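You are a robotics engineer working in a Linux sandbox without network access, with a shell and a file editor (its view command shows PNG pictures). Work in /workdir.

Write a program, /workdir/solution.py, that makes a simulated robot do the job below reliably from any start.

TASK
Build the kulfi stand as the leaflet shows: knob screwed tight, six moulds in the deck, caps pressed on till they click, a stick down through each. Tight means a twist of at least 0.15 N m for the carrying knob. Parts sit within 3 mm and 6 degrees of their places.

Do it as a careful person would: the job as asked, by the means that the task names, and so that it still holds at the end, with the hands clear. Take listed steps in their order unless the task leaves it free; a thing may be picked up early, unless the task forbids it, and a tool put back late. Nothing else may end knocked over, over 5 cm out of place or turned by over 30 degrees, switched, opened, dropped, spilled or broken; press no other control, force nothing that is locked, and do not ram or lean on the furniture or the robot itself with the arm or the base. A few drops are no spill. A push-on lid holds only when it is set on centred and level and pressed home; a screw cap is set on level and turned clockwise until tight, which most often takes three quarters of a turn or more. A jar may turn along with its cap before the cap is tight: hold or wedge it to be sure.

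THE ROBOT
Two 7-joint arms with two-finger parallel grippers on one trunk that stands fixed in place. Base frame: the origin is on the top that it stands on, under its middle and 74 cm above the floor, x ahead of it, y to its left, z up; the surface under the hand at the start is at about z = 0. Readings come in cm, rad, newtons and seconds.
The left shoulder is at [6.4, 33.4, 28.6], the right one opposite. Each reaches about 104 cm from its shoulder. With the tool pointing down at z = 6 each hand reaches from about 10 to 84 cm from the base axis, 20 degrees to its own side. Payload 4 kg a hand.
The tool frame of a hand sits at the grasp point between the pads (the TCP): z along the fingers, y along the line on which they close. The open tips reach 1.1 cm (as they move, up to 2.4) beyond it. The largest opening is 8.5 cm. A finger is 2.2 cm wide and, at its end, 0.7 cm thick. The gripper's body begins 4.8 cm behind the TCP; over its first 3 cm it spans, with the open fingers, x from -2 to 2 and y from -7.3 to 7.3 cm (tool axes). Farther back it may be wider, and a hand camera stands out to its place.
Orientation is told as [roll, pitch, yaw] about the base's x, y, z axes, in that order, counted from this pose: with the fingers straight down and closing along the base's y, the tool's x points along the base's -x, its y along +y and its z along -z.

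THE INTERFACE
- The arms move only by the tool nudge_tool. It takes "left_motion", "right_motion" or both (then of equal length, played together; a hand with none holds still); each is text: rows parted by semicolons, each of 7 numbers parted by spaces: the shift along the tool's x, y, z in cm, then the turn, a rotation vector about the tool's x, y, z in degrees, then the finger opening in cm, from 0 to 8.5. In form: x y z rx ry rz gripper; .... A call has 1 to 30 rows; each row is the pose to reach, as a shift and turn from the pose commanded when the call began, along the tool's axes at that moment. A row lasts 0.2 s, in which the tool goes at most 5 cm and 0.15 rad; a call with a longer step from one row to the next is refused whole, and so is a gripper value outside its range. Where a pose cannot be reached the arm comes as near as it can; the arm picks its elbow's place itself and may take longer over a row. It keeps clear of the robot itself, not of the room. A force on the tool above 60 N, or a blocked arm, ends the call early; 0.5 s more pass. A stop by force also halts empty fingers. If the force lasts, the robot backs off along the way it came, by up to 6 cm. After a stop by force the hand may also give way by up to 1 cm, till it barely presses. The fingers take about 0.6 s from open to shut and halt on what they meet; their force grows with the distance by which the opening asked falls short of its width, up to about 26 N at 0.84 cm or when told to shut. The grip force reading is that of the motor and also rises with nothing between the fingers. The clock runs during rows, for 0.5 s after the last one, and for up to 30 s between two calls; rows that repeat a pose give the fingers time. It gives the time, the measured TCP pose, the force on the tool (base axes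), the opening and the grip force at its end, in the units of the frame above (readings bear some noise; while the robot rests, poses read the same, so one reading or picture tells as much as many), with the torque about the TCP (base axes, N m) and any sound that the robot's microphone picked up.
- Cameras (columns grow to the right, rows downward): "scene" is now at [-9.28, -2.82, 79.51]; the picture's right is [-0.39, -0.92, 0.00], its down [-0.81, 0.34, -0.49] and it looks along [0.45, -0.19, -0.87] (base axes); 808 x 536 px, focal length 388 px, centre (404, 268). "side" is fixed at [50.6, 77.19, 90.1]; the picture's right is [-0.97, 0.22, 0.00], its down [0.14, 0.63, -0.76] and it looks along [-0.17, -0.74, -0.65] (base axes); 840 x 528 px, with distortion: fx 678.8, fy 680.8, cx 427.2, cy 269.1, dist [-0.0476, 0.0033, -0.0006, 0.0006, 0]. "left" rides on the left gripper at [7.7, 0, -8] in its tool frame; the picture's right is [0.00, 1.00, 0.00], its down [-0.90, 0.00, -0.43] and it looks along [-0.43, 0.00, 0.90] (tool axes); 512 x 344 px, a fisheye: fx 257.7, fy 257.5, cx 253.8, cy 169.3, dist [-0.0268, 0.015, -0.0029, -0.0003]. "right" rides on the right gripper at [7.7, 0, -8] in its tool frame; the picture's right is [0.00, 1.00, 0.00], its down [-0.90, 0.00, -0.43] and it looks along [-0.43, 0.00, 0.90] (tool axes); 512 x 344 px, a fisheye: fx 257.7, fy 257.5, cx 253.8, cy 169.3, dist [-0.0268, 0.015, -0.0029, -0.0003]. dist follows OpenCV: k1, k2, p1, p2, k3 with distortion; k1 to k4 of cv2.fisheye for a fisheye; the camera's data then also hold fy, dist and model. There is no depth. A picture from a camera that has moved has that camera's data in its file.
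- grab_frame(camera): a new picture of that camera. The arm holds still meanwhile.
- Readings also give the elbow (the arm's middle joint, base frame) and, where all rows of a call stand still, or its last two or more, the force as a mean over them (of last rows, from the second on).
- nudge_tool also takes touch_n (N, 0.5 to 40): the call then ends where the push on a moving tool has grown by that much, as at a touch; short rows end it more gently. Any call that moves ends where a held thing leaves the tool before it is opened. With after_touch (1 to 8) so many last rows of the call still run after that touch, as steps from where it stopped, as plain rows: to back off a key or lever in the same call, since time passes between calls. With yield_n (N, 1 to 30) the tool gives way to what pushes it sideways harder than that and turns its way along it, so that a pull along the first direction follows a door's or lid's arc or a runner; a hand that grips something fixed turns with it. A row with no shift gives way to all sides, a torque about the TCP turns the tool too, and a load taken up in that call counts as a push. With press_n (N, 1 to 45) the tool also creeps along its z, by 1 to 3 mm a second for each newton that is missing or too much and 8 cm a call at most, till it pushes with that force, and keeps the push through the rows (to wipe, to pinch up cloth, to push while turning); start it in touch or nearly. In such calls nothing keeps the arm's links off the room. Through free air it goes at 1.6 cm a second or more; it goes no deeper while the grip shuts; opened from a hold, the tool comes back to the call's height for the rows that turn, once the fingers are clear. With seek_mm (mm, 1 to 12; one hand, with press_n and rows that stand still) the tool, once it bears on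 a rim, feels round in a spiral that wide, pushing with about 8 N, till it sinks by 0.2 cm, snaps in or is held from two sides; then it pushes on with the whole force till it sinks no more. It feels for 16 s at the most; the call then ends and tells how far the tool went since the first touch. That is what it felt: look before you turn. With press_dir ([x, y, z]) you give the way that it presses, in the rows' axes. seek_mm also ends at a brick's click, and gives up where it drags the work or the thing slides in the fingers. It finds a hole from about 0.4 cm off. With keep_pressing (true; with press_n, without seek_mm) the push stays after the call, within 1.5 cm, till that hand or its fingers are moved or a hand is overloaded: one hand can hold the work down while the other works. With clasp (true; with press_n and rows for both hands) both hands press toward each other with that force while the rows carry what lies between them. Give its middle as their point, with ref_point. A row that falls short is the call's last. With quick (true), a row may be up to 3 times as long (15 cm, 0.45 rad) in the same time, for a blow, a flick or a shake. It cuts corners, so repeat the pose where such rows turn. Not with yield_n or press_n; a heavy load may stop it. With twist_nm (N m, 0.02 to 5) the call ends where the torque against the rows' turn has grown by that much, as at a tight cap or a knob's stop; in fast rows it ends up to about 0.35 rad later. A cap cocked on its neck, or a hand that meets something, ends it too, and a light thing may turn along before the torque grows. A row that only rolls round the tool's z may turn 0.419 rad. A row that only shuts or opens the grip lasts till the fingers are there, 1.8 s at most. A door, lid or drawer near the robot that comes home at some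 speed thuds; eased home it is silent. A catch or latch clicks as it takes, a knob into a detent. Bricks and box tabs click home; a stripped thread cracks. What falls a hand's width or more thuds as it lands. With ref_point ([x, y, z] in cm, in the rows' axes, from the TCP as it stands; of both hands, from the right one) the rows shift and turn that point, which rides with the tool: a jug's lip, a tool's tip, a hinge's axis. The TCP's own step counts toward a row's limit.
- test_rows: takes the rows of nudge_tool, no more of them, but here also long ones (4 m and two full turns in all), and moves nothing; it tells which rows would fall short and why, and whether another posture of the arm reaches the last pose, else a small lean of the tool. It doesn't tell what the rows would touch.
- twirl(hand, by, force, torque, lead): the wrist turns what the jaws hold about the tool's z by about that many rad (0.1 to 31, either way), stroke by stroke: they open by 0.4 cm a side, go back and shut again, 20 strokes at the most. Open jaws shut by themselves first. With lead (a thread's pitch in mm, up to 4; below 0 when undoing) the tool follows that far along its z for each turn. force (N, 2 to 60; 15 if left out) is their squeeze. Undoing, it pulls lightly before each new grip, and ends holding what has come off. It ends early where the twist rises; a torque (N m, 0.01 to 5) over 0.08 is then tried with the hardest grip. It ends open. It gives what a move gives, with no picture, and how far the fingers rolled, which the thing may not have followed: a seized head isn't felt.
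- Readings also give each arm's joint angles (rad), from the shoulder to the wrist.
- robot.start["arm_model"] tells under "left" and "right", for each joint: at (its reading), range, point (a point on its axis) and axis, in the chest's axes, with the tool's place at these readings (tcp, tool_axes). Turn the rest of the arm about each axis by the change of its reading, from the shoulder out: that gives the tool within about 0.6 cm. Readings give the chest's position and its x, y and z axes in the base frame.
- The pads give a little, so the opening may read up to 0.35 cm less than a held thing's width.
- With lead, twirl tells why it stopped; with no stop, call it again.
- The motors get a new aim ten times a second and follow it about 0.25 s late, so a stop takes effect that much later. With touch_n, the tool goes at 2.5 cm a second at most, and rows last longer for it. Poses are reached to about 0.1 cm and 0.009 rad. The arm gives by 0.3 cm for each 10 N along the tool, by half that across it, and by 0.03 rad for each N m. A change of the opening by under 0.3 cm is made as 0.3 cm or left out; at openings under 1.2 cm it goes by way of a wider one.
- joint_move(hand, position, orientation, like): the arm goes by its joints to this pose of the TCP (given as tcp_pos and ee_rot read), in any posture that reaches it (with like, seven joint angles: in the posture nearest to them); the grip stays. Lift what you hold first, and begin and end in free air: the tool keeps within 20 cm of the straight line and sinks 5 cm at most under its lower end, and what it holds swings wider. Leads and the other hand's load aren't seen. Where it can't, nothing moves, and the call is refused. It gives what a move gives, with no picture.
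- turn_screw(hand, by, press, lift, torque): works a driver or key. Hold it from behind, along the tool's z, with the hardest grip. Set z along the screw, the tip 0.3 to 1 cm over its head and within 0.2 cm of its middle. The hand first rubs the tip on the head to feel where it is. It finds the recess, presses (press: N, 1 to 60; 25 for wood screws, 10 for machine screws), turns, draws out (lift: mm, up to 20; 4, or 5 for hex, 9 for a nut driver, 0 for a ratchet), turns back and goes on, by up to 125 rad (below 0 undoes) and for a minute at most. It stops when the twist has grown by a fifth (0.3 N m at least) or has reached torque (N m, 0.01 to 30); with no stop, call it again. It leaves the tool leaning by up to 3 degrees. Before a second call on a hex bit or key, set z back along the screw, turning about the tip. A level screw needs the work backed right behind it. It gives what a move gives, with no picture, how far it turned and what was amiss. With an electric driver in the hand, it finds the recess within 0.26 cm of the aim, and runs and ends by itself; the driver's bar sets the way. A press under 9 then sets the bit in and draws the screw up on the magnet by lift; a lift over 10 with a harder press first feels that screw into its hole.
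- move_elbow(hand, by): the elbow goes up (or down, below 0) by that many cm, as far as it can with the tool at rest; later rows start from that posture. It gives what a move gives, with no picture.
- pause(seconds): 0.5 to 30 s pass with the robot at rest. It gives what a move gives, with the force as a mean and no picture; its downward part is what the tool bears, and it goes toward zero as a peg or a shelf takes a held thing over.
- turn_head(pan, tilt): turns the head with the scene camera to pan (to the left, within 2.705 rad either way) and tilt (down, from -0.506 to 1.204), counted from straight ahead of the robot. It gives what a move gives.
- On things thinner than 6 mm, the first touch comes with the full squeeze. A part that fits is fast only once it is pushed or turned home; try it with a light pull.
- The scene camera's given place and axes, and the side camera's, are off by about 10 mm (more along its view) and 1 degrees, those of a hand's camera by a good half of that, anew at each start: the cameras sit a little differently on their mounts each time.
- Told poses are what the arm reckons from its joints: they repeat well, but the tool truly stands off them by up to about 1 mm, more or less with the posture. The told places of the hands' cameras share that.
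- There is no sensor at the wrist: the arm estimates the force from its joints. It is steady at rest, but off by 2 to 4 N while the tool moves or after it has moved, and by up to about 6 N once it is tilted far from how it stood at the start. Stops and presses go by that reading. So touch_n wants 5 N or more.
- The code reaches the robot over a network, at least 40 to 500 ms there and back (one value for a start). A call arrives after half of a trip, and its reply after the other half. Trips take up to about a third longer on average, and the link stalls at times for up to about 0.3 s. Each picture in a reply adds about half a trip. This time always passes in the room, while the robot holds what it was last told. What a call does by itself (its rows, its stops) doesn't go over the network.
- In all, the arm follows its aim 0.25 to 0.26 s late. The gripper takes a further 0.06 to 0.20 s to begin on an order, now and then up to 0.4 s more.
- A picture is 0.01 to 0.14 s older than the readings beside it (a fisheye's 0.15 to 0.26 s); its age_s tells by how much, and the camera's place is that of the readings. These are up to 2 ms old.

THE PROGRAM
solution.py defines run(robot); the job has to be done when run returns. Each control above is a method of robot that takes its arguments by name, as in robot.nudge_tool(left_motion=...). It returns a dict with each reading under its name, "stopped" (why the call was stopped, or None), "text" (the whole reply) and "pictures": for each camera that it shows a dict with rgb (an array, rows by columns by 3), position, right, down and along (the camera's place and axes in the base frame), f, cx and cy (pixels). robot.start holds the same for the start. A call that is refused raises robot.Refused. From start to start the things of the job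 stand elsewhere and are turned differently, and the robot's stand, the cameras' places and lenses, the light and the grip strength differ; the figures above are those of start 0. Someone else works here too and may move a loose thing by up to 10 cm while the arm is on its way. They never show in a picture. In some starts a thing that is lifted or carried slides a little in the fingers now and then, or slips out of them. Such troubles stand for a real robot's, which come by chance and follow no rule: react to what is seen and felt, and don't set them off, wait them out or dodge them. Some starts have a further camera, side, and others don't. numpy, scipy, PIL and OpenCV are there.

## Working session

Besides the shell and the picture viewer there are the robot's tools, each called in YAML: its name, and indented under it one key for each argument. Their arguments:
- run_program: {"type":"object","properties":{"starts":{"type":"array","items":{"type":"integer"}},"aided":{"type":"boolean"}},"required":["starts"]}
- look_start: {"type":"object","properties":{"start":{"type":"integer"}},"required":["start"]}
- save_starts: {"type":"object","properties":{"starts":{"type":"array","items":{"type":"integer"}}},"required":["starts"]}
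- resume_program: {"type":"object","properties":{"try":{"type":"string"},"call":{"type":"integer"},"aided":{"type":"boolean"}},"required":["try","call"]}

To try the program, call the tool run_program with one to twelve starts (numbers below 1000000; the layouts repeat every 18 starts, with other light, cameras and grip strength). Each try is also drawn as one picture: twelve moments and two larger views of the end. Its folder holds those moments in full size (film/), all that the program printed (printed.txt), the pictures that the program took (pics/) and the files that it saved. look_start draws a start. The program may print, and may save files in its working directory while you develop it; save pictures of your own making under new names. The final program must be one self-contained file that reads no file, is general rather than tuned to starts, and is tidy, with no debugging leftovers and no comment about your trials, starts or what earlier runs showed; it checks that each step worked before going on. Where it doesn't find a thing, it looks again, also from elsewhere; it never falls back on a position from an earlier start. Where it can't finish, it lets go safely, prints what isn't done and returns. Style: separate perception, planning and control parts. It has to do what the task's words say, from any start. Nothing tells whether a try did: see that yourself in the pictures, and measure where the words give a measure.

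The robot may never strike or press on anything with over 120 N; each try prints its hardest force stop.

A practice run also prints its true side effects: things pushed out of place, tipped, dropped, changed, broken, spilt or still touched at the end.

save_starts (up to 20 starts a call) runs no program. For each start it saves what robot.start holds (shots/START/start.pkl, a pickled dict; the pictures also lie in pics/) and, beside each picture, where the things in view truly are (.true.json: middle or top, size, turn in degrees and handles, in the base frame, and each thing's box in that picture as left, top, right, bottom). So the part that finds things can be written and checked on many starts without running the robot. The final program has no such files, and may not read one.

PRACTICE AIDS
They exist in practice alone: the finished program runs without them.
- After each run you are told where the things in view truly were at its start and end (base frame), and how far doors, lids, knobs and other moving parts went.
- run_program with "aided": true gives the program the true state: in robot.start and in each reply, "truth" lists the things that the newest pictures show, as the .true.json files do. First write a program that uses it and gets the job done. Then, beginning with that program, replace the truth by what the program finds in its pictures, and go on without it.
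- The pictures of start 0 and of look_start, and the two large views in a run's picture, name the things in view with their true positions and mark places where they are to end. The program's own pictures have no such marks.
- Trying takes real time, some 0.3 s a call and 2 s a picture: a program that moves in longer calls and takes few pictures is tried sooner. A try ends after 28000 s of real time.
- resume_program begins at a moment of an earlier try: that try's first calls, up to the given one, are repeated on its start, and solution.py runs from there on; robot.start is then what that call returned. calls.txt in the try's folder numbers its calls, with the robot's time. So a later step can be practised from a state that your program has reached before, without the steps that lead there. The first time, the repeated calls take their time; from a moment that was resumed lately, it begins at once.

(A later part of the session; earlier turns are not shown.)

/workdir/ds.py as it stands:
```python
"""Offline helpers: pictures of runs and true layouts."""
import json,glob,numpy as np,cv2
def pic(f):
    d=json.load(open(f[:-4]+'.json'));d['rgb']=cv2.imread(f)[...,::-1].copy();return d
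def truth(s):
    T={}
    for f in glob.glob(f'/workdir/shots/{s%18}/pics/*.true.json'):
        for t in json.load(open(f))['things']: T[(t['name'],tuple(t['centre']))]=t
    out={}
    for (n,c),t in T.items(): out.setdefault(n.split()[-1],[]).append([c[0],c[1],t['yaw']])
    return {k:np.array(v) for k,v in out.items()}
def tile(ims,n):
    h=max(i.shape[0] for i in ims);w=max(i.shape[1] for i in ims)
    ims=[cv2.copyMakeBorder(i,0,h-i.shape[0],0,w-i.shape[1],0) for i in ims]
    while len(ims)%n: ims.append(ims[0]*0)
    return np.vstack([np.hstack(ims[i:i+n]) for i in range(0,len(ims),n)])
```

```bash
cd /workdir && cat src/e_plan.py src/f_control.py
```

```text
# ======================================================================================
# Planning
# ======================================================================================

SHOULDERS = {"right": np.array([6.0, -33.0, 28.58]), "left": np.array([6.0, 33.0, 28.58])}
INWARD = {"right": 1.0, "left": -1.0}
UPPER_ARM, FOREARM, HAND_LENGTH = 42.08, 31.43, 30.95
JOINT_LIMITS = np.array([2.6, 2.1, 3.0, 2.5, 1.3, 1.98, 2.8])
MAST = (-0.5, 0.0)
TRUNK = np.array([(6.0, -33.0, 5.0, 40.0), (6.0, 33.0, 5.0, 40.0), (*MAST, 4.5, 80.0)])
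HAND_BOXES = [((-3.8, -3.8, -22.0), (3.8, 3.8, -9.0)), ((2.0, -3.0, -12.0), (10.2, 3.0, -6.8))]

# Poses round a shoulder: azimuth toward the other arm, radius, height, twist of the hand.
PARK = {"right": (-1.15, 30, 34, 0.0), "left": (-0.4, 30, 35, 0.0)}
SURVEYS = (
    (("left", ((0.0, 40, 32, 0.0), (0.3, 32, 26, -1.4), (0.7, 48, 32, 0.0), (0.8, 36, 26, 1.4), (1.05, 32, 30, 0.0))),
     ("right", ((-1.3, 36, 34, 0.0), (-0.73, 48, 32, 0.0), (-0.6, 36, 26, 1.4), (-0.1, 44, 32, 0.0),
                (0.15, 32, 26, -1.4), (0.6, 48, 32, 0.0), (0.75, 36, 26, 1.4), (1.0, 32, 30, 0.0)))),
    (("left", ((-0.2, 34, 28, -1.0), (0.2, 46, 30, 0.8), (0.6, 30, 28, 0.6), (1.0, 42, 28, -0.9))),
     ("right", ((-1.1, 46, 30, -0.8), (-1.0, 28, 28, 0.0), (-0.45, 50, 30, -1.4), (-0.3, 28, 28, 0.0),
                (0.3, 44, 30, 1.0), (0.5, 28, 28, -0.3), (1.0, 42, 28, -0.9)))),
)


def joint_angles(hand, pose):
    """The arm's posture with the elbow straight over the line from shoulder to wrist."""
    wrist = pose.pos - HAND_LENGTH * pose.axes[:, 2] - SHOULDERS[hand]
    swing = np.arctan2(wrist[1], wrist[0])
    elbow = np.arccos(np.clip((wrist @ wrist - UPPER_ARM ** 2 - FOREARM ** 2) / (2 * UPPER_ARM * FOREARM), -1, 1))
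    lift = np.arctan2(np.hypot(*wrist[:2]), wrist[2]) \
        - np.arctan2(FOREARM * np.sin(elbow), UPPER_ARM + FOREARM * np.cos(elbow))
    rest = Rotation.from_euler("ZY", [swing, lift + elbow]).as_matrix().T @ pose.axes @ np.diag([-1, -1, 1])
    roll = wrap(np.arctan2(rest[1, 2], rest[0, 2]), np.pi)
    rest = Rotation.from_euler("Z", -roll).as_matrix() @ rest
    bend, spin = np.arctan2(rest[0, 2], rest[2, 2]), np.arctan2(rest[1, 0], rest[1, 1])
    side = INWARD[hand]
    return np.array([side * swing, lift, 0.0, elbow, -side * roll, bend, -side * spin])


def reaches(hand, pose):
    """Whether the joints allow a pose, with the arm clear of the mast and of the other shoulder."""
    angles = joint_angles(hand, pose)
    shoulder = SHOULDERS[hand][:2]
    arm = np.linspace(shoulder, (pose.pos - HAND_LENGTH * pose.axes[:, 2])[:2], 20)
    return angles[3] > 0.35 and np.all(abs(angles) < JOINT_LIMITS) \
        and np.linalg.norm(arm - MAST, axis=1).min() > 10.5 and distance(arm[-1], shoulder * [1, -1]) > 16.0


def azimuth(hand, xy):
    return float(np.arctan2(*(xy[:2] - SHOULDERS[hand][:2])[::-1]))


def to_polar(hand, pose):
    """Azimuth, radius, height, twist and lean of a pose round a shoulder."""
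    swing = azimuth(hand, pose.pos)
    return np.array([swing, distance(pose.pos, SHOULDERS[hand]), pose.pos[2], wrap(pose.heading - swing), pose.lean])


def from_polar(hand, polar):
    swing, radius, z, twist, lean = polar
    return Pose.pointing(at_height(SHOULDERS[hand][:2] + radius * unit(swing), z), swing + twist, lean)


def station(hand, swing, radius, z, twist):
    return from_polar(hand, (INWARD[hand] * swing, radius, z, INWARD[hand] * twist, 0.0))


def arc(hand, start, goal, bulge=0.0):
    """Poses from start to goal that swing round the shoulder, so the arm keeps its posture."""
    a, b = to_polar(hand, start), to_polar(hand, goal)
    swing, radius, z, twist, lean = b - a
    length = np.linalg.norm([swing * (max(a[1], b[1]) + bulge), abs(radius) + np.pi * bulge, z])
    count = int(max(length / 4.0, np.hypot(swing + twist, lean) / 0.13, abs(swing) / 0.13)) + 1
    return [from_polar(hand, a + (b - a) * share + [0, bulge * np.sin(np.pi * share), 0, 0, 0])
            for share in np.arange(1, count + 1) / count]


def hold_pose(kind, xy, foot, heading, lean=0.0):
    """The pose that grips an upright part. A leaning hand grips it near the lower corner of its pads."""
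    tip = tip_reach(kind.width)
    aside = 0.7 if lean else 0.0
    pose = Pose.pointing(at_height(xy, foot + kind.grip - tip + (1.1 - aside) * abs(np.sin(lean))), heading, lean)
    return pose.shifted(-pose.axes @ [aside, 0.0, tip])


@cache
def hand_points(opening):
    """Points all over the hand, closest together at the fingertips."""
    return np.vstack([box_points(box, 0.8 + 0.15 * abs(box[0][2])) for box in finger_boxes(opening) + HAND_BOXES])


class Obstacles:
    """The known parts and the trunk as upright drums; whatever isn't bare table as a steep hill."""

    SLOPE, HILL_TOP = 2.5, 28.0

    def __init__(self, scene, ignored=()):
        self.ground = scene.ground
        self.drums = np.vstack([TRUNK] + [t.drums() for t in scene.things if t not in ignored])

    def gaps(self, points):
        """The least distance from the points to each drum and, last, to the hills."""
        middle = points[:, :2].mean(axis=0)
        drums = self.drums[np.linalg.norm(self.drums[:, :2] - middle, axis=1) - self.drums[:, 2] < 18]
        aside = np.linalg.norm(points[:, None, :2] - drums[:, :2], axis=2) - drums[:, 2]
        above = points[:, 2:] - drums[:, 3]
        to_drums = np.hypot(np.maximum(aside, 0), np.maximum(above, 0)) + np.minimum(np.maximum(aside, above), 0)
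        to_slope = (self.SLOPE * self.ground.room_at(points[:, :2]) + points[:, 2]) / np.hypot(self.SLOPE, 1)
        return np.append(to_drums.min(axis=0), np.maximum(to_slope, points[:, 2] - self.HILL_TOP).min())


@dataclass
class Choice:
    cost: float
    hand: str
    pose: Pose


@dataclass
class Transfer:
    """How to fetch a part. With a stopover it is set down there to be gripped anew."""
    cost: float
    thing: Thing
    grasp: Choice
    stopover: Choice = None


class Planner:
    LEANS = (-0.2, -0.35, -0.5, -0.65)
    DETOUR = 4.0

    def __init__(self, scene):
        self.scene = scene
        self.refused = []

    def hold(self, hand, kind, xy, foot, leans=(0.0,), twist=0.0, keen=False, ignored=()):
        """The roomiest pose in which a hand can hold a part at a place and rise from there, or None."""
        below = [t for t in self.scene.things if distance(t.xy, xy) < 1.0]
        obstacles = Obstacles(self.scene, [*below, *ignored])
        best = None
        for lean, turn in product(leans, np.arange(-2.6, 2.7, 0.2)):
            pose = hold_pose(kind, xy, foot, azimuth(hand, xy) + turn, lean)
            if not (reaches(hand, pose) and reaches(hand, pose.raised(12.0))) or self.is_refused(hand, pose):
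                continue
            gaps = obstacles.gaps(pose.place(hand_points(kind.opening)))
            cost = (np.maximum(2.5 - gaps, 0) ** 2).sum() + (20 if keen else 0.15) * abs(turn - twist) \
                + 0.1 * turn ** 2 + 3 * abs(lean)
            if gaps[:-1].min(initial=1.0) > 0.3 and gaps[-1] > -1.0 and (best is None or cost < best.cost):
                best = Choice(cost, hand, pose)
        return best

    def refuse(self, choice):
        self.refused.append(choice)

    def is_refused(self, hand, pose):
        return any(c.hand == hand and distance(c.pose.pos, pose.pos) < 1.0 and
                   np.linalg.norm(c.pose.turn_to(pose)) < 0.25 for c in self.refused)

    def transfer(self, things, site, hand_at_work):
        """The easiest way to bring one of some like things to a site on the stand."""
        kind = things[0].kind
        placers = [hand for hand in HANDS if self.hold(hand, kind, site, HOME[kind])]

        def toll(hand, *places):
            stretch = max(distance(xy, SHOULDERS[hand]) for xy in places)
            return max(stretch - 58, 0) + 3 * (hand != hand_at_work) + 2 * (hand != "right")

        plans = []
        for thing, hand in product(things, placers):
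            grasp = self.hold(hand, kind, thing.xy, thing.foot)
            if grasp:
                cost = grasp.cost + toll(hand, thing.xy, site) + 0.02 * distance(thing.xy, site)
                plans.append(Transfer(cost, thing, grasp))
        if kind not in (DECK, STICK) and all(plan.cost > self.DETOUR for plan in plans):
            for thing, hand in product(things, HANDS):
                grasp = self.hold(hand, kind, thing.xy, thing.foot, (0.0, *self.LEANS))
                if grasp and (grasp.pose.lean < -0.1 or hand not in placers or toll(hand, site) > 6):
                    stopover = self.stopover(thing, grasp, site, placers)
                    if stopover:
                        cost = self.DETOUR + grasp.cost + stopover.cost + toll(hand, thing.xy)
                        plans.append(Transfer(cost, thing, grasp, stopover))
        return min(plans, key=lambda plan: plan.cost, default=None)

    def stopover(self, thing, grasp, site, placers):
        """A bare spot that the fetching hand and a placing one both reach well."""
        spots = self.scene.ground.xy[::3, ::3].reshape(-1, 2)
        room = np.min([self.scene.ground.room_at(spots) - 2] +
                      [t.gap_to(spots) for t in self.scene.things if t is not thing], axis=0) - thing.kind.radius
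        cost = 0.03 * (np.linalg.norm(spots - thing.xy, axis=1) + np.linalg.norm(spots - site, axis=1)) \
            + 0.3 * np.maximum(7 - room, 0) ** 2
        spans = {hand: np.linalg.norm(spots - SHOULDERS[hand][:2], axis=1) for hand in HANDS}
        placer = min(placers, key=lambda hand: distance(site, SHOULDERS[hand]) + 10 * (hand != grasp.hand))
        usable = np.flatnonzero((room > 2.0) & (abs(spans[placer] - 43) < 14) & (spans[grasp.hand] < 58))
        twist, lean = to_polar(grasp.hand, grasp.pose)[3:].round(3)
        body = np.vstack([hand_points(thing.kind.width), grasp.pose.local(thing.hull())])
        for i in sorted(usable, key=lambda i: cost[i])[:12]:
            down = self.hold(grasp.hand, thing.kind, spots[i], 0.0, (lean,), twist, ignored=[thing])
            if down and self.hold(placer, thing.kind, spots[i], 0.0, ignored=[thing]) \
                    and self.route(grasp.hand, grasp.pose.raised(3.0), down.pose.raised(3.0), body, [thing]):
                return down
        return None

    def route(self, hand, start, goal, body, ignored=()):
        """Up, round the shoulder and down again, as low as leaves room for the body's points; or None."""
        obstacles = Obstacles(self.scene, ignored)
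        best, best_gap = None, 0.0
        for bulge, cruise in product((0.0, 5.0, 10.0), np.arange(min(start.pos[2], goal.pos[2]), 44.0, 1.5)):
            rise, fall = (pose.at(z=max(pose.pos[2], cruise)) for pose in (start, goal))
            across = arc(hand, rise, fall, bulge)
            gap = 2.5
            for pose in [rise] + across:
                points = pose.place(body)
                gap = min(gap, obstacles.gaps(points).min(), points[:, 2].min())
                if gap <= best_gap:
                    break
            if gap > best_gap and all(reaches(hand, pose) for pose in across[2:]):
                best, best_gap = start.line_to(rise) + across + fall.line_to(goal, 3.0), gap + 0.3
            if best_gap > 2.5:
                break
        return best

    def lookouts(self, hand, xy, spots):
        """Those poses over a place, given as height and twist, that are in reach and have room."""
        obstacles = Obstacles(self.scene)
        poses = [Pose.pointing(at_height(xy, z), azimuth(hand, xy) + twist) for z, twist in spots]
        return [pose for pose in poses
                if reaches(hand, pose) and obstacles.gaps(pose.place(hand_points(8.5))).min() > 1.5]


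# ======================================================================================
# Control
# ======================================================================================

POINTING_DOWN = np.diag([-1.0, 1.0, -1.0])


class Dropped(Trouble):
    """The part has left the fingers."""


class Arm:
    """One arm: its last readings, the pose that it was last told, and the part that it holds."""

    def __init__(self, robot, hand):
        self.robot, self.hand, self.eye = robot, hand, Eye()
        self.load, self.offset = None, np.zeros(3)
        self.note(robot.start)
        self.aim, self.opening = self.pose, min(self.width, 8.5)

    def note(self, reply):
        self.reply = reply
        turn = Rotation.from_euler("xyz", self.reading("ee_rot")).as_matrix()
        self.pose = Pose(self.reading("tcp_pos"), turn @ POINTING_DOWN)
        self.width = float(self.reading("width"))

    def reading(self, name):
        return np.array(self.reply[f"{self.hand}_{name}"], float)

    @property
    def foot(self):
        """Where the foot of the held part is."""
        return self.pose.place(self.offset)

    def carried(self):
        """The held part where it is now."""
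        return Thing(self.load.kind, self.foot[:2], self.pose.heading + self.load.yaw, self.foot[2])

    def body(self):
        """Points round the hand and what it holds, in the tool frame."""
        if self.load is None:
            return hand_points(self.opening)
        return np.vstack([hand_points(self.load.kind.width), self.pose.local(self.carried().hull())])

    def rows(self, poses):
        rows = [(*self.aim.local(pose.pos), *np.degrees(self.aim.turn_to(pose)), self.opening) for pose in poses]
        return {f"{self.hand}_motion": "; ".join(" ".join(f"{v:.4f}" for v in row) for row in rows)}

    def can_follow(self, poses):
        return "fall short" not in self.robot.test_rows(**self.rows(poses))["text"]

    def play(self, poses, **options):
        """One call of rows. Tells whether it was stopped."""
        self.note(self.robot.nudge_tool(**self.rows(poses), **options))
        stopped = bool(self.reply["stopped"])
        close = np.linalg.norm(self.pose.pos - poses[-1].pos) < 0.2 \
            and np.linalg.norm(self.pose.turn_to(poses[-1])) < 0.02
        self.aim = poses[-1].toward(self.pose, 0.5) if close and not stopped else self.pose
        if self.load is not None and self.width < 0.6 * self.load.kind.width - 0.1:
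            name, self.load = self.load.kind.name, None
            raise Dropped(f"the {name} has slipped out of the fingers")
        return stopped

    def follow(self, poses):
        """Goes through free air and comes to rest."""
        poses = poses + poses[-1:]
        for chunk in np.array_split(np.arange(len(poses)), -(-len(poses) // 20)):
            stopped = self.play([poses[i] for i in chunk])
            if stopped or np.linalg.norm(self.pose.pos - poses[chunk[-1]].pos) > 1.0:
                raise Trouble(f"the {self.hand} hand didn't get where it was sent")

    def go(self, pose, step=3.0):
        self.follow(self.aim.line_to(pose, step))

    def rise(self, by):
        self.play(self.aim.line_to(self.aim.raised(by), 2.0))

    def straighten(self, pose):
        """Goes by the joints into the posture that the planner reckons with."""
        orientation = Rotation.from_matrix(pose.axes @ POINTING_DOWN).as_euler("xyz")
        self.note(self.robot.joint_move(hand=self.hand, position=pose.pos.tolist(), orientation=orientation.tolist(),
                                        like=joint_angles(self.hand, pose).tolist()))
        self.aim = self.pose

    def centre(self, xy, tolerance):
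        """Shifts sideways till the held part is over xy."""
        for _ in range(4):
            error = xy - self.foot[:2]
            if np.linalg.norm(error) < tolerance:
                break
            self.play(self.aim.line_to(self.aim.shifted([*error, 0.0])))

    def lower(self, by, force=6.0):
        """Goes down gently. Tells whether it has met something."""
        return self.play(self.aim.line_to(self.aim.raised(-by), max(0.3, by / 28)), touch_n=force)

    def press(self, force):
        """Pushes down and eases off again. Tells whether a snap was heard."""
        at_rest = self.reading("force")[2]
        self.play([self.aim] * 8, press_n=force)
        heard = any(word in self.reply["text"].partition("heard")[2] for word in ("snap", "click"))
        for _ in range(3):
            push = self.reading("force")[2] - at_rest
            if push > 1.0:
                self.play([self.aim.raised(min(0.03 * push + 0.05, 1.0))] * 2)
        return heard

    def roll(self, angle, sink, step, **options):
        """Turns about the tool's axis, going down by sink meanwhile. Tells how far it has turned."""
        start = self.aim
        count = int(np.ceil(abs(angle) / step))
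        poses = [Pose(start.place([0, 0, sink * share]), start.axes @ Rotation.from_rotvec([0, 0, angle * share]).as_matrix())
                 for share in np.arange(1, count + 1) / count]
        if not self.play(poses, **options):
            return angle
        return angle / 2 + wrap(start.turn_to(self.pose)[2] - angle / 2)

    def grip(self, opening):
        self.opening = opening
        self.play([self.aim] * 2)

    def seize(self, thing):
        """Shuts the fingers on a thing. Tells whether they hold something of its width."""
        self.grip(0.0)
        if abs(self.width - thing.kind.width) > 0.3:
            return False
        self.offset = self.pose.local(at_height(thing.xy, thing.foot)) * [1, 0, 1]
        self.load = Thing(thing.kind, np.zeros(2), thing.yaw - self.pose.heading)
        return True

    def release(self):
        """Opens the fingers. Returns the part as it is left."""
        thing, self.load = self.carried(), None
        self.grip(thing.kind.opening)
        return thing

    def look(self):
        """Takes a picture. A held part is measured in it and then left out of it."""
        picture = self.robot.grab_frame(camera=self.hand)["pictures"][self.hand]
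        view = View(picture, self.eye, self.pose, self.width)
        if self.load is not None:
            held = self.carried()
            fit = held.kind is not STICK and held.seen_in(view)
            if fit:
                held.take([fit])
                self.offset = self.pose.local(at_height(held.xy, held.foot))
                self.load.yaw = held.yaw - self.pose.heading
            view.hide(held.hull())
        return view
```

```bash
cd /workdir && cat src/g_job.py src/z_dev.py
```

```text
# ======================================================================================
# The job
# ======================================================================================

def search_pattern(step):
    """Offsets at which to try a fit: the middle, then two rings round it."""
    inner, outer = unit(np.array([0, 3, 1, 4, 2, 5]) * np.pi / 3), unit(np.arange(12) * np.pi / 6)
    return np.vstack([np.zeros((1, 2)), step * inner, 2 * step * outer])


class Job:
    ATTEMPTS = 8
    SEARCH_STEP = {DECK: 0.13, KNOB: 0.13, MOULD: 0.4, CAP: 0.12, STICK: 0.35}
    STROKE, PITCH = 4.4, 0.125

    def __init__(self, robot):
        self.arms = {hand: Arm(robot, hand) for hand in HANDS}
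        self.arm = self.arms["right"]
        self.acquainted = set()
        self.scene = Scene()
        self.planner = Planner(self.scene)

    # ---- the steps of the leaflet

    def steps(self):
        yield "finding the parts", self.begin
        yield "the deck", self.fit_deck
        yield "the knob", self.fit_knob
        for name, step in (("mould", self.fit_mould), ("cap", self.fit_cap), ("stick", self.fit_stick)):
            for number in range(1, 7):
                yield f"{name} {number}", step

    def begin(self):
        for hand in ("left", "right"):
            arm = self.arms[hand]
            arm.opening = 8.5
            arm.rise(max(36.0 - arm.pose.pos[2], 0.5))
            arm.straighten(station(hand, *PARK[hand]))
        self.scene.groups += self.survey()

    def fit_deck(self):
        base = self.stand()
        if self.arm.load is None:
            self.take_over(self.plan(DECK, base.xy).grasp.hand, base.xy)
            self.inspect(base)
            self.fetch(DECK, base.xy)
        self.insert(base, lambda: base.xy)
        deck = self.let_go(base.xy, None)
        deck.riders.append(base)
        base.built = True
        self.inspect(deck)

    def fit_knob(self):
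        deck = self.stand()
        self.fetch(KNOB, deck.xy)
        self.insert(deck, lambda: deck.xy)
        self.screw()
        self.let_go(deck.xy, deck)
        self.inspect(deck)

    def fit_mould(self):
        deck = self.stand()

        def free_hole():
            holes = deck.xy + hole_offsets(deck.yaw)
            return next(xy for xy in holes if all(distance(xy, m.xy) > 3 for m in self.scene.built(MOULD)))

        self.fetch(MOULD, free_hole())
        self.insert(deck, free_hole)
        self.check(self.let_go(free_hole(), deck))

    def fit_cap(self):
        mould = next(m for m in self.scene.built(MOULD) if not m.riders)
        self.fetch(CAP, mould.xy)
        self.insert(mould, lambda: mould.xy)
        if not any(self.arm.press(force) for force in (24, 30, 36)):
            raise Trouble("the cap didn't click")
        self.check(self.let_go(self.arm.foot[:2], mould))

    def fit_stick(self):
        cap = next(c for c in self.scene.built(CAP) if not c.riders)
        self.fetch(STICK, cap.xy)
        self.insert(cap, lambda: cap.xy)
        self.let_go(cap.xy, cap)

    def stand(self):
        return (self.scene.built(DECK) or self.scene.loose(BASE))[0]

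    # ---- getting about

    def travel(self, pose):
        arm = self.arm
        way = self.planner.route(arm.hand, arm.aim, pose, arm.body())
        if way is None:
            raise Trouble(f"there is no free way for the {arm.hand} hand")
        arm.follow(way)

    def park(self):
        self.travel(station(self.arm.hand, *PARK[self.arm.hand]))

    def change_to(self, hand):
        if hand != self.arm.hand:
            self.park()
            self.arm = self.arms[hand]

    def take_over(self, hand, xy):
        """Makes a hand the one at work. The first time, its camera is calibrated over xy."""
        self.change_to(hand)
        if hand not in self.acquainted:
            self.arm.opening = 8.5
            spots = ((27, 1.0), (19, 2.1), (19, 0.0), (19, -2.1), (27, -1.0))
            self.scene.refine([self.look_from(pose) for pose in self.planner.lookouts(hand, xy, spots)])
            self.acquainted.add(hand)

    # ---- looking

    def look_from(self, pose):
        self.travel(pose)
        return self.arm.look()

    def survey(self):
        """Looks over the whole table, and from further places if a part is still missing."""
        views = []
        for tour in SURVEYS:
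            for hand, stations in tour:
                self.change_to(hand)
                self.arm.opening = 8.5
                for place in stations:
                    self.arm.follow(arc(hand, self.arm.aim, station(hand, *place)))
                    views.append(self.arm.look())
            sightings = self.scene.chart(views)
            if not self.scene.missing():
                return sightings
        raise Hopeless("not found: " + ", ".join(kind.name for kind in self.scene.missing()))

    def measure(self, thing, view):
        """Takes a thing's place from a view. Tells whether it was found."""
        self.scene.refresh(view)
        fit = thing.seen_in(view)
        if fit:
            thing.take([fit])
        return bool(fit) or self.scene.find_again(thing, view)

    def inspect(self, thing):
        """Looks at a thing from above, and from other sides if it isn't found."""
        twist = np.clip(to_polar(self.arm.hand, self.arm.aim)[3], -1.0, 1.0)
        for pose in self.planner.lookouts(self.arm.hand, thing.xy, ((19, twist), (27, 0.0), (29, 1.6), (29, -1.6))):
            if self.measure(thing, self.look_from(pose)):
                return
        if thing.built or self.arm.load:
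            raise Trouble(f"the {thing.kind.name} can't be seen")
        self.park()
        self.survey()
        raise Trouble(f"the {thing.kind.name} wasn't where it had been")

    def check(self, thing):
        """Makes sure that a part that has just been let go sits in its place."""
        place = thing.xy
        if not self.measure(thing, self.arm.look()):
            self.inspect(thing)
        if distance(place, thing.xy) > 0.6:
            raise Trouble(f"the {thing.kind.name} isn't in its place")

    # ---- fetching

    def plan(self, kind, site):
        if not self.scene.loose(kind):
            self.survey()
        plan = self.planner.transfer(self.scene.loose(kind), site, self.arm.hand)
        if plan is None:
            raise Hopeless(f"no hand can get at a {kind.name}")
        return plan

    def fetch(self, kind, site):
        """Ends with a part of this kind in a hand that can bring it to the site."""
        for _ in range(2 * self.ATTEMPTS):
            if self.arm.load is not None:
                return
            plan = self.plan(kind, site)
            self.take_over(plan.grasp.hand, plan.grasp.pose.pos[:2] if plan.stopover else site)
            if self.pick(plan.thing, plan.grasp) and plan.stopover:
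                self.set_down(plan.stopover.pose)
        if self.arm.load is None:
            raise Trouble(f"no {kind.name} could be picked up")

    def pick(self, thing, grasp):
        """Tells whether the thing is in the hand; if it has moved, the grasp has to be planned anew."""
        arm, kind, planned_at = self.arm, thing.kind, thing.xy
        guide = self.scene.loose(BLOCK)[0] if kind is STICK else thing
        arm.opening = kind.opening
        way = self.planner.route(arm.hand, arm.aim, grasp.pose.raised(12.0), arm.body())
        if way is None or not arm.can_follow(way[::-3][::-1] + [grasp.pose]):
            self.planner.refuse(grasp)
            return False
        arm.follow(way)
        for height in (4.0, 0.0):
            if not self.measure(guide, arm.look()):
                self.inspect(guide)
                return False
            if distance(planned_at, thing.xy) > 0.6:
                return False
            pose = grasp.pose.shifted([*(thing.xy - planned_at), 0.0])
            arm.go(pose.raised(max(height, 2.5)))
        blocked = arm.lower(arm.pose.pos[2] - pose.pos[2])
        if blocked or not arm.seize(thing):
            arm.grip(kind.opening)
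            arm.rise(6.0)
            return False
        self.scene.remove(thing)
        arm.rise(6.5 if kind is STICK else 3.0)
        return True

    def set_down(self, pose):
        arm = self.arm
        self.travel(pose.raised(3.0))
        arm.lower(arm.foot[2] + 0.3)
        thing = arm.release()
        thing.foot = 0.0
        self.scene.things.append(thing)
        arm.rise(6.0)

    # ---- fitting

    def insert(self, guide, site):
        """Brings the held part to a site, which goes with the guide, and lowers it in till it stands."""
        arm, kind = self.arm, self.arm.load.kind
        self.sight(guide, site)
        inside = ENTRY[kind] - 0.25 if kind in (KNOB, CAP) else HOME[kind] + 0.4
        step = self.SEARCH_STEP[kind]
        for offset in search_pattern(step):
            arm.go(arm.aim.shifted(at_height(site() + offset, ENTRY[kind] + 0.7) - arm.foot))
            arm.centre(site() + offset, step / 3)
            met = arm.lower(arm.foot[2] - HOME[kind] + 0.6)
            if met and inside < arm.foot[2] < ENTRY[kind] - 1.0:
                met = arm.lower(arm.foot[2] - HOME[kind] + 0.6, 8.0)
            if not met:
                break
            if arm.foot[2] < inside:
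                return
            arm.rise(ENTRY[kind] + 0.7 - arm.foot[2])
        raise Trouble(f"the {kind.name} didn't go in")

    def sight(self, guide, site):
        """Measures the guide, looking past the held part, and ends high over the site."""
        arm, kind = self.arm, self.arm.load.kind
        twist = self.STROKE / 2 if kind is KNOB else 0.0 if kind is DECK else to_polar(arm.hand, arm.aim)[3]
        for _ in range(3):
            planned_at = site()
            choice = self.planner.hold(arm.hand, kind, planned_at, HOME[kind], twist=twist, keen=kind in (KNOB, DECK))
            if choice is None:
                raise Hopeless(f"the {arm.hand} hand can't reach the stand")
            tallest = max(t.foot + t.kind.height for t in self.scene.things if distance(t.xy, self.stand().xy) < 9)
            above = choice.pose.raised(tallest + 2.7 - HOME[kind])
            aside = [0.0, 19.0 * -INWARD[arm.hand], -5.0] if kind is DECK else [-5.0, 0.0, 0.0]
            if not self.measure(guide, self.look_from(above.shifted(above.axes @ aside))):
                self.inspect(guide)
            if distance(planned_at, site()) < 1.0:
                self.travel(above.shifted([*(site() - planned_at), 0.0]))
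                return
        raise Trouble("the stand doesn't keep its place")

    def screw(self):
        """Turns the knob clockwise, stroke by stroke, till the twist shows that it is tight."""
        arm, turned_in = self.arm, 0.0
        while turned_in < 60.0:
            start = arm.aim
            step = 0.4 if turned_in < 28.0 else 0.15
            angle = arm.roll(self.STROKE, self.STROKE * self.PITCH / (2 * np.pi), step, twist_nm=2 * TIGHT)
            turned_in += angle
            if angle < self.STROKE and abs(arm.reading("moment")[2]) > 1.3 * TIGHT:
                return
            knob = arm.release()
            arm.roll(-angle, 0.0, 0.4)
            arm.go(start.at(z=arm.pose.pos[2]))
            if not arm.seize(knob):
                raise Trouble("the knob has come off")
        raise Trouble("the knob doesn't get tight")

    def let_go(self, xy, onto):
        thing = self.arm.release()
        self.scene.build(thing, xy, onto)
        self.arm.rise(6.0)
        return thing

    # ---- the whole

    def attempt(self, step):
        for _ in range(self.ATTEMPTS):
            try:
                return step()
            except Trouble as trouble:
                print(f"trying again: {trouble}")
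                self.arm.rise(5.0)
                if isinstance(trouble, Dropped):
                    raise Hopeless(str(trouble))
        raise Hopeless("it failed again and again")

    def run(self):
        to_do = list(self.steps())
        try:
            while to_do:
                self.attempt(to_do[0][1])
                to_do.pop(0)
            print("The kulfi stand is built.")
        except Hopeless as reason:
            print(f"Stopped: {reason}. Not done: {', '.join(name for name, _ in to_do)}.")
        self.park()


def run(robot):
    Job(robot).run()


# ---------------- development only
import sys as _sys, traceback as _tb, pickle as _pk
_LOG = open("log.txt", "w")
_JOB = []
def log(*a):
    print(*a, file=_LOG, flush=True)
def _r(v, n=2):
    return np.round(np.asarray(v, float), n).tolist()
def _stack():
    f, names = _sys._getframe(2), []
    while f:
        if f.f_code.co_name not in ("run", "attempt", "<module>", "play", "<listcomp>", "<genexpr>", "wrapper") and f.f_code.co_filename == _stack.__code__.co_filename:
            names.append(f.f_code.co_name)
        f = f.f_back
    return ">".join(names[::-1])
class Spy:
    def __init__(self, robot):
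        self._robot, self.start, self.Refused, self.n = robot, robot.start, robot.Refused, 0
    def __getattr__(self, name):
        def wrapper(**kw):
            self.n += 1
            where = _stack()
            try:
                o = getattr(self._robot, name)(**kw)
            except self.Refused as e:
                log(self.n, where, "REFUSED", name, e); raise
            h = "left" if "left_motion" in kw or "left" in (kw.get("hand"), kw.get("camera")) else "right"
            opts = {k: v for k, v in kw.items() if not k.endswith("motion") and k not in ("camera", "hand", "like", "orientation", "position")}
            if name == "test_rows":
                log(self.n, where, "test:", o["text"][:300].replace("\n", " ")); return o
            if name == "grab_frame":
                log(self.n, where, "PIC", h); return o
            heard = [l for l in o["text"].split("\n") if "heard" in l]
            tr = ""
            p = np.array(o[h + "_tcp_pos"])
            near = [t for t in o.get("truth", []) if np.hypot(*(p[:2] - t["centre"][:2])) < 2.5]
            if near:
                tr = " T " + "; ".join("%s %s z%s y%s t%s" % (t["name"][-5:], t["centre"][:2], t["foot_top_z"][0], t["yaw"], t["tilt"]) for t in near[-3:])
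            q = o[h + "_joint angles"]
            log(self.n, "%.0fs" % o["time"], where, h[0], _r(p), "F", _r(o[h + "_force"], 0), "Mz %.2f" % o[h + "_moment"][2], "w", o[h + "_width"],
                "q3 %.1f q7 %.1f" % (q[2], q[6]), opts or "", ("STOP " + o["stopped"][:100]) if o["stopped"] else "", *heard, tr)
            return o
        return wrapper
def _trace(cls, name, say):
    f = getattr(cls, name)
    def wrapper(self, *a, **k):
        r = f(self, *a, **k)
        text = say(self, r, *a)
        if text: log("   #", name, text)
        return r
    setattr(cls, name, wrapper)
def _fit(f):
    return "None" if not f else "%s yaw %.3f g %.2f sup %.2f seen %.2f" % (_r(f.xy), f.yaw, f.growth, f.support, f.seen)
def _seen(self, r, view, *a):
    return "%s at %s z%.2f: %s" % (self.kind.name, _r(self.xy), self.foot, _fit(r) if r else "NOT " + _fit(fit_outline(view, self.kind, self.xy, self.foot, self.yaw, .4)))
_trace(Thing, "seen_in", _seen)
_trace(Scene, "find_again", lambda s, r, t, v: "%s %s %s" % (t.kind.name, r, _r(t.xy)))
_trace(Scene, "chart", lambda s, r, v: "; ".join("%s %s %.2f" % (t.kind.name, _r(t.xy, 1), t.merit) for t in s.things if t.kind is not STICK))
_trace(Scene, "calibrate", lambda s, r, v, g: " ".join(str(_r(np.r_[e.mount[:3], np.degrees(e.mount[3:])])) for e in dict.fromkeys(x.lens.eye for x in v)))
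_trace(Arm, "look", lambda s, r: s.load and "offset %s" % _r(s.offset))
_trace(Planner, "transfer", lambda s, r, *a: r and "%s %s cost %.1f %s twist %.1f lean %.2f stop %s" % (r.thing.kind.name, _r(r.thing.xy), r.cost, r.grasp.hand, *to_polar(r.grasp.hand, r.grasp.pose)[3:], r.stopover and _r(r.stopover.pose.pos)))
def run(robot):
    import builtins
    plain = builtins.print
    def both(*a, **k):
        plain(*a, **k)
        if "file" not in k: plain("!!", *a, file=_LOG, flush=True)
    globals()["print"] = both
    try:
        Job(Spy(robot)).run()
    except Exception:
        log(_tb.format_exc()); raise
```

```bash
cd /workdir && ls runs | tail -8 && ls runs/012_start1 runs/012_start8 && tail -30 runs/012_start2/log.txt | cut -c1-260
```

```text
011_start5
011_start6
011_start7
011_start8
011_start9
012_start1
012_start2
012_start8
runs/012_start1:
calls.txt
film
film.png
log.txt
pics
printed.txt
solution.py

runs/012_start8:
calls.txt
film
film.png
log.txt
pics
printed.txt
solution.py
170 310s fit_mould>fetch>pick>rise l [36.33, 18.64, 11.74] F [1.0, 1.0, 0.0] Mz -0.06 w 4.32 q3 1.2 q7 0.8    T mould [36.3, 18.6] z3.0 y132.0 t1
171 314s fit_mould>insert>sight>look_from>travel>follow l [49.52, 9.34, 21.78] F [1.0, 1.0, -2.0] Mz 0.10 w 4.32 q3 0.7 q7 1.8    T mould [49.5, 9.4] z13.1 y43.0 t0
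172 fit_mould>insert>sight>look_from>look PIC left
   # seen_in mould at [49.53, 9.36] z13.05: [49.57, 9.41] yaw -1.555 g -0.04 sup 1.00 seen 0.51
   # look offset [-0.07, -0.02, 8.73]
   # seen_in deck at [42.16, 1.05] z5.40: [42.14, 1.09] yaw -0.428 g -0.04 sup 0.80 seen 0.65
173 315s fit_mould>insert>sight>travel>follow l [47.44, 4.94, 21.75] F [1.0, 0.0, -1.0] Mz -0.04 w 4.32 q3 0.7 q7 1.8    T mould [47.4, 5.0] z13.0 y43.0 t0
174 317s fit_mould>insert>go>follow l [47.47, 4.85, 15.17] F [1.0, -1.0, -1.0] Mz 0.08 w 4.32 q3 0.7 q7 1.8    T mould [47.5, 4.9] z6.4 y43.0 t0
175 322s fit_mould>insert>lower l [47.5, 4.82, 9.31] F [0.0, 0.0, 0.0] Mz 0.08 w 4.32 q3 0.6 q7 1.8 {'touch_n': 6.0} STOP stopped in row 22 (left hand): the force on the tool changed by as much as was asked; the commanded   T mould [47.5, 4.9] z0.6 y43.0 t0
176 323s fit_mould>let_go>release>grip l [47.5, 4.81, 9.31] F [0.0, 0.0, -0.0] Mz 0.08 w 6.03 q3 0.6 q7 1.8    T mould [47.5, 4.9] z0.6 y43.0 t0
177 324s fit_mould>let_go>rise l [47.48, 4.81, 15.31] F [1.0, 1.0, -1.0] Mz 0.01 w 6.03 q3 0.7 q7 1.8    T mould [47.5, 4.9] z0.6 y43.0 t0
178 fit_mould>check>look PIC left
   # seen_in mould at [47.5, 4.9] z0.60: [47.47, 4.89] yaw -1.563 g -0.06 sup 0.97 seen 1.00
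   # transfer mould [25.62, 14.74] cost 2.3 left twist 0.0 lean -0.00 stop None
179 fit_mould>fetch>pick>can_follow test: every row is in reach
180 328s fit_mould>fetch>pick>follow l [25.63, 14.77, 20.72] F [0.0, -1.0, -0.0] Mz 0.01 w 6.03 q3 1.6 q7 0.4    T mould [25.5, 14.7] z0.0 y85.0 t0
181 fit_mould>fetch>pick>look PIC left
   # seen_in mould at [25.62, 14.74] z0.00: [25.55, 14.73] yaw -0.000 g -0.05 sup 1.00 seen 1.00
182 329s fit_mould>fetch>pick>go>follow l [25.55, 14.72, 12.73] F [1.0, 0.0, -0.0] Mz -0.03 w 6.03 q3 1.2 q7 0.7    T mould [25.5, 14.7] z0.0 y85.0 t0
183 fit_mould>fetch>pick>look PIC left
   # seen_in mould at [25.55, 14.73] z0.00: [25.58, 14.7] yaw -0.000 g -0.05 sup 1.00 seen 1.00
184 330s fit_mould>fetch>pick>go>follow l [25.6, 14.66, 11.23] F [1.0, -1.0, -0.0] Mz 0.05 w 6.03 q3 1.1 q7 0.7    T mould [25.5, 14.7] z0.0 y85.0 t0
185 333s fit_mould>fetch>pick>lower l [25.61, 14.7, 8.65] F [2.0, 0.0, 0.0] Mz -0.02 w 6.03 q3 1.0 q7 0.8 {'touch_n': 6.0}   T mould [25.5, 14.7] z0.0 y85.0 t0
186 334s fit_mould>fetch>pick>seize>grip l [25.6, 14.63, 8.67] F [2.0, 0.0, -0.0] Mz 0.03 w 4.32 q3 1.0 q7 0.9    T mould [25.5, 14.7] z0.0 y85.0 t0
187 336s fit_mould>fetch>pick>rise l [25.61, 14.67, 11.69] F [2.0, 1.0, -1.0] Mz -0.01 w 4.32 q3 1.2 q7 0.7    T mould [25.8, 15.0] z0.9 y92.0 t6
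188 336s fit_mould>insert>sight>look_from>travel>follow l [25.63, 14.67, 11.68] F [2.0, 1.0, -1.0] Mz -0.01 w 1.87 q3 1.2 q7 0.7  STOP stopped in row 1 (left hand): the held thing left the tool; the commanded pose is now the measured o  T mould [26.3, 15.4] z0
!! trying again: the mould has slipped out of the fingers
189 337s rise l [25.67, 14.71, 16.63] F [1.0, 0.0, -0.0] Mz -0.03 w 0.0 q3 1.4 q7 0.5    T mould [26.3, 15.4] z0.0 y96.0 t0
!! Stopped: the mould has slipped out of the fingers. Not done: mould 3, mould 4, mould 5, mould 6, cap 1, cap 2, cap 3, cap 4, cap 5, cap 6, stick 1, stick 2, stick 3, stick 4, stick 5, stick 6.
190 340s park>travel>follow l [33.56, 44.72, 34.97] F [2.0, 0.0, -0.0] Mz 0.12 w 0.0 q3 2.1 q7 0.2   
```

```bash
cd /workdir && cat lib.py && cat runs/012_start1/printed.txt | head -30 && grep -n "!!" runs/012_start8/log.txt | head
```

```text
import glob as _g
exec(''.join(open(f).read() for f in sorted(_g.glob('/workdir/src/[a-y]_*.py'))))
from ds import *
np.set_printoptions(precision=2,suppress=True,linewidth=200)
CAM=Pose(np.array([7.7,0,-8.]),np.array([[0,1,0],[-.904,0,-.4275],[-.4275,0,.904]]).T)
def mk(f,eye,opening=8.5):
    d=pic(f);L=Lens(d,eye);R=L.told.axes@CAM.axes.T;tool=Pose(L.told.pos-R@CAM.pos,R);return View(d,eye,tool,opening)
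The kulfi stand is built.
310:!! trying again: the mould didn't go in
381:!! trying again: the mould isn't in its place
414:!! trying again: the mould didn't go in
424:!! trying again: the mould didn't go in
434:!! trying again: the mould didn't go in
444:!! trying again: the mould didn't go in
454:!! trying again: the mould didn't go in
464:!! trying again: the mould didn't go in
466:!! Stopped: it failed again and again. Not done: mould 2, mould 3, mould 4, mould 5, mould 6, cap 1, cap 2, cap 3, cap 4, cap 5, cap 6, stick 1, stick 2, stick 3, stick 4, stick 5, stick 6.
```

```bash
cd /workdir && grep -n "fit_stick>let_go>rise" runs/012_start1/log.txt | sed 's/.* T //' ; grep -n "!! trying again: the mould didn't" runs/012_start8/log.txt | head -1; sed -n 268,284p runs/012_start8/log.txt | cut -c1-220; grep "screw" runs/012_start1/log.txt | tail -22 | sed 's/fit_knob>//; s/stopped in row \([0-9]*\).*T /r\1 T /' | cut -c1-210
```

```text
stick [39.8, -23.6] z1.0 y122.0 t0; mould [39.7, -23.5] z0.6 y132.0 t0
mould [40.4, -17.1] z0.6 y113.0 t0; stick [40.4, -17.1] z1.0 y129.0 t0
stick [35.1, -13.0] z1.0 y148.0 t0; mould [35.1, -13.0] z0.6 y13.0 t0
stick [29.0, -15.6] z1.0 y156.0 t1; mould [29.0, -15.7] z0.6 y-157.0 t0; d cap [29.0, -15.7] z8.4 y-175.0 t0
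stick [28.3, -22.3] z1.0 y153.0 t1; mould [28.3, -22.2] z0.6 y-27.0 t0
mould [33.6, -26.1] z0.6 y129.0 t0; stick [33.6, -26.2] z1.0 y115.0 t0
310:!! trying again: the mould didn't go in
218 368s fit_mould>insert>go>follow r [39.09, -23.29, 14.92] F [1.0, 2.0, -1.0] Mz 0.05 w 4.37 q3 -1.7 q7 0.3    T mould [39.1, -23.6] z5.6 y-170.0 t5
219 369s fit_mould>insert>lower r [39.09, -23.27, 14.79] F [1.0, 1.0, 2.0] Mz 0.11 w 4.37 q3 -1.7 q7 0.3 {'touch_n': 6.0} STOP stopped in row 2 (right hand): the force on the tool changed by as much as was asked; the com
220 370s fit_mould>insert>rise r [39.09, -23.25, 15.08] F [1.0, 1.0, -1.0] Mz 0.03 w 4.37 q3 -1.7 q7 0.3    T mould [39.1, -23.6] z5.7 y-170.0 t6
221 371s fit_mould>insert>go>follow r [39.73, -22.92, 15.02] F [-0.0, 2.0, 0.0] Mz 0.05 w 4.37 q3 -1.7 q7 0.3    T mould [39.8, -23.2] z5.7 y-170.0 t6
222 372s fit_mould>insert>lower r [39.74, -22.88, 14.89] F [2.0, 1.0, 1.0] Mz 0.01 w 4.37 q3 -1.7 q7 0.3 {'touch_n': 6.0} STOP stopped in row 3 (right hand): the force on the tool changed by as much as was asked; the com
223 373s fit_mould>insert>rise r [39.72, -22.87, 15.03] F [1.0, 1.0, -1.0] Mz -0.02 w 4.37 q3 -1.7 q7 0.3    T mould [39.8, -23.2] z5.7 y-170.0 t6
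224 374s fit_mould>insert>go>follow r [39.64, -22.49, 15.07] F [2.0, -0.0, 0.0] Mz 0.05 w 4.37 q3 -1.7 q7 0.3    T mould [39.7, -22.8] z5.7 y-170.0 t6
225 375s fit_mould>insert>lower r [39.6, -22.44, 14.86] F [0.0, 0.0, 2.0] Mz 0.12 w 4.37 q3 -1.7 q7 0.3 {'touch_n': 6.0} STOP stopped in row 3 (right hand): the force on the tool changed by as much as was asked; the comm
226 376s fit_mould>insert>rise r [39.63, -22.46, 15.06] F [2.0, 0.0, -0.0] Mz 0.05 w 4.37 q3 -1.7 q7 0.3    T mould [39.7, -22.8] z5.7 y-170.0 t7
227 377s fit_mould>insert>go>follow r [39.3, -22.15, 15.0] F [1.0, 0.0, 0.0] Mz -0.05 w 4.37 q3 -1.7 q7 0.2    T mould [39.3, -22.5] z5.6 y-170.0 t7
228 381s fit_mould>insert>lower r [39.16, -22.26, 10.93] F [-0.0, -1.0, 0.0] Mz 0.08 w 4.37 q3 -1.6 q7 0.2 {'touch_n': 6.0} STOP stopped in row 16 (right hand): the force on the tool changed by as much as was asked; the 
229 382s fit_mould>insert>lower r [39.03, -22.34, 9.94] F [-2.0, -1.0, 2.0] Mz 0.19 w 4.37 q3 -1.6 q7 0.2 {'touch_n': 8.0} STOP stopped in row 6 (right hand): the force on the tool changed by as much as was asked; the co
230 384s fit_mould>insert>rise r [39.26, -22.16, 15.11] F [0.0, 1.0, -1.0] Mz 0.04 w 4.37 q3 -1.7 q7 0.2    T mould [39.3, -22.6] z5.7 y-170.0 t8
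231 385s fit_mould>insert>go>follow r [38.91, -22.14, 15.06] F [2.0, -0.0, 0.0] Mz 0.06 w 4.37 q3 -1.7 q7 0.2    T mould [39.0, -22.6] z5.7 y-170.0 t8
232 389s fit_mould>insert>lower r [38.9, -22.3, 9.86] F [2.0, -1.0, 2.0] Mz 0.10 w 4.37 q3 -1.6 q7 0.2 {'touch_n': 6.0} STOP stopped in row 20 (right hand): the force on the tool changed by as much as was asked; the comm
233 390s fit_mould>insert>lower r [38.88, -22.29, 9.86] F [1.0, -1.0, 2.0] Mz 0.06 w 4.37 q3 -1.5 q7 0.2 {'touch_n': 8.0} STOP stopped in row 2 (right hand): the force on the tool changed by as much as was asked; the com
234 392s fit_mould>insert>rise r [38.87, -22.15, 15.09] F [0.0, 1.0, -1.0] Mz -0.02 w 4.37 q3 -1.7 q7 0.2    T mould [38.9, -22.6] z5.7 y-170.0 t8
140 248s screw>seize>grip r [34.66, -19.88, 10.82] F [-3.0, -2.0, 2.0] Mz 0.16 w 2.96 q3 -1.5 q7 1.0    T  base [34.7, -19.9] z0.0 y-97.0 t0;  deck [34.8, -19.9] z5.4 y-121.0 t0;  knob [34.7, -19.9] z7.7 y-35.0
141 255s screw>roll r [34.69, -19.9, 10.7] F [-1.0, -3.0, 0.0] Mz 0.12 w 2.96 q3 -0.4 q7 -2.5 {'twist_nm': 0.3}   T  base [34.7, -19.9] z0.0 y-97.0 t0;  deck [34.8, -19.9] z5.4 y-121.0 t0;  knob [34.7, -19.9] z
142 256s screw>release>grip r [34.68, -19.81, 10.75] F [-1.0, -0.0, -1.0] Mz 0.08 w 4.8 q3 -0.4 q7 -2.5    T  base [34.7, -19.9] z0.0 y-97.0 t0;  deck [34.8, -19.9] z5.4 y-121.0 t0;  knob [34.7, -19.9] z7.7 y72
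143 260s screw>roll r [34.69, -19.8, 10.72] F [-0.0, -2.0, -1.0] Mz -0.05 w 4.8 q3 -1.6 q7 0.9    T  base [34.7, -19.9] z0.0 y-97.0 t0;  deck [34.8, -19.9] z5.4 y-121.0 t0;  knob [34.7, -19.9] z7.7 y72.0 t0
144 261s screw>go>follow r [34.69, -19.76, 10.71] F [-0.0, -1.0, -0.0] Mz -0.02 w 4.8 q3 -1.6 q7 0.9    T  base [34.7, -19.9] z0.0 y-97.0 t0;  deck [34.8, -19.9] z5.4 y-121.0 t0;  knob [34.7, -19.9] z7.7 y72.0 
145 263s screw>seize>grip r [34.64, -19.86, 10.72] F [-2.0, -3.0, 0.0] Mz 0.05 w 2.92 q3 -1.6 q7 0.9    T  base [34.7, -19.9] z0.0 y-97.0 t0;  deck [34.8, -19.9] z5.4 y-121.0 t0;  knob [34.7, -19.9] z7.7 y72.0 
146 270s screw>roll r [34.6, -19.8, 10.62] F [-4.0, 2.0, -1.0] Mz 0.13 w 2.89 q3 -0.9 q7 -1.7 {'twist_nm': 0.3} STOP r24 T  base [34.6, -19.8] z0.0 y-98.0 t0;  deck [34.7, -19.8] z5.4 y-123.0 t0;  knob [34.6, -
147 272s screw>release>grip r [34.71, -19.85, 10.66] F [-2.0, 0.0, -0.0] Mz 0.26 w 4.84 q3 -0.9 q7 -1.7    T  base [34.6, -19.8] z0.0 y-98.0 t0;  deck [34.7, -19.8] z5.4 y-123.0 t0;  knob [34.6, -19.8] z7.6 y-1
148 275s screw>roll r [34.74, -19.86, 10.62] F [0.0, -1.0, -0.0] Mz -0.02 w 4.84 q3 -1.6 q7 0.9    T  base [34.6, -19.8] z0.0 y-98.0 t0;  deck [34.7, -19.8] z5.4 y-123.0 t0;  knob [34.6, -19.8] z7.6 y-110.0 t0
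149 276s screw>go>follow r [34.72, -19.86, 10.65] F [0.0, 0.0, -0.0] Mz -0.07 w 4.84 q3 -1.6 q7 0.9    T  base [34.6, -19.8] z0.0 y-98.0 t0;  deck [34.7, -19.8] z5.4 y-123.0 t0;  knob [34.6, -19.8] z7.6 y-110.0
150 277s screw>seize>grip r [34.73, -19.84, 10.66] F [0.0, -1.0, 0.0] Mz -0.09 w 2.96 q3 -1.6 q7 0.9    T  base [34.6, -19.8] z0.0 y-98.0 t0;  deck [34.7, -19.8] z5.4 y-122.0 t0;  knob [34.6, -19.8] z7.6 y-110.
151 278s screw>roll r [34.7, -19.9, 10.63] F [-3.0, -0.0, -0.0] Mz 0.00 w 2.92 q3 -1.6 q7 0.8 {'twist_nm': 0.3} STOP r3 T  base [34.5, -19.8] z0.0 y-99.0 t0;  deck [34.6, -19.8] z5.4 y-124.0 t0;  knob [34.5, -1
152 280s screw>release>grip r [34.8, -19.94, 10.65] F [0.0, 0.0, -2.0] Mz 0.14 w 4.84 q3 -1.6 q7 0.8    T  base [34.5, -19.8] z0.0 y-99.0 t0;  deck [34.6, -19.8] z5.4 y-124.0 t0;  knob [34.5, -19.8] z7.6 y-112.
153 281s screw>roll r [34.81, -19.96, 10.64] F [-1.0, -1.0, -1.0] Mz 0.28 w 4.84 q3 -1.6 q7 0.9    T  base [34.5, -19.8] z0.0 y-99.0 t0;  deck [34.6, -19.8] z5.4 y-124.0 t0;  knob [34.5, -19.8] z7.6 y-112.0 t0
154 282s screw>go>follow r [34.74, -19.82, 10.63] F [-1.0, -0.0, -1.0] Mz 0.24 w 4.84 q3 -1.6 q7 0.9    T  base [34.5, -19.8] z0.0 y-99.0 t0;  deck [34.6, -19.8] z5.4 y-124.0 t0;  knob [34.5, -19.8] z7.6 y-112.
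155 283s screw>seize>grip r [34.73, -19.88, 10.63] F [-2.0, -3.0, -2.0] Mz 0.23 w 2.96 q3 -1.6 q7 0.9    T  base [34.5, -19.8] z0.0 y-99.0 t0;  deck [34.6, -19.8] z5.4 y-124.0 t0;  knob [34.5, -19.8] z7.6 y-112
156 284s screw>roll r [34.73, -19.86, 10.61] F [-2.0, 1.0, 0.0] Mz 0.14 w 2.89 q3 -1.6 q7 0.8 {'twist_nm': 0.3} STOP r3 T  base [34.4, -19.6] z0.0 y-102.0 t0;  deck [34.4, -19.6] z5.4 y-126.0 t0;  knob [34.4, -
157 285s screw>release>grip r [34.72, -19.86, 10.6] F [0.0, -1.0, 0.0] Mz 0.16 w 4.84 q3 -1.6 q7 0.8    T  base [34.4, -19.6] z0.0 y-102.0 t0;  deck [34.4, -19.6] z5.4 y-126.0 t0;  knob [34.4, -19.6] z7.6 y-115
158 286s screw>roll r [34.69, -19.97, 10.63] F [-1.0, 0.0, -1.0] Mz 0.11 w 4.84 q3 -1.6 q7 0.9    T  base [34.4, -19.6] z0.0 y-102.0 t0;  deck [34.4, -19.6] z5.4 y-126.0 t0;  knob [34.4, -19.6] z7.6 y-115.0 t0
159 287s screw>go>follow r [34.73, -19.86, 10.64] F [0.0, 0.0, -1.0] Mz 0.10 w 4.84 q3 -1.6 q7 0.9    T  base [34.4, -19.6] z0.0 y-102.0 t0;  deck [34.4, -19.6] z5.4 y-126.0 t0;  knob [34.4, -19.6] z7.6 y-115.0
160 288s screw>seize>grip r [34.75, -19.81, 10.65] F [0.0, 3.0, -1.0] Mz 0.23 w 3.0 q3 -1.6 q7 0.9    T  base [34.3, -19.6] z0.0 y-102.0 t0;  deck [34.4, -19.6] z5.4 y-126.0 t0;  knob [34.3, -19.6] z7.6 y-115.0
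161 290s screw>roll r [34.67, -19.84, 10.6] F [-0.0, 1.0, -1.0] Mz 0.21 w 2.92 q3 -1.6 q7 0.7 {'twist_nm': 0.3} STOP r3 T  base [34.3, -19.6] z0.0 y-102.0 t0;  deck [34.4, -19.6] z5.4 y-126.0 t0;  knob [34.3, -
```

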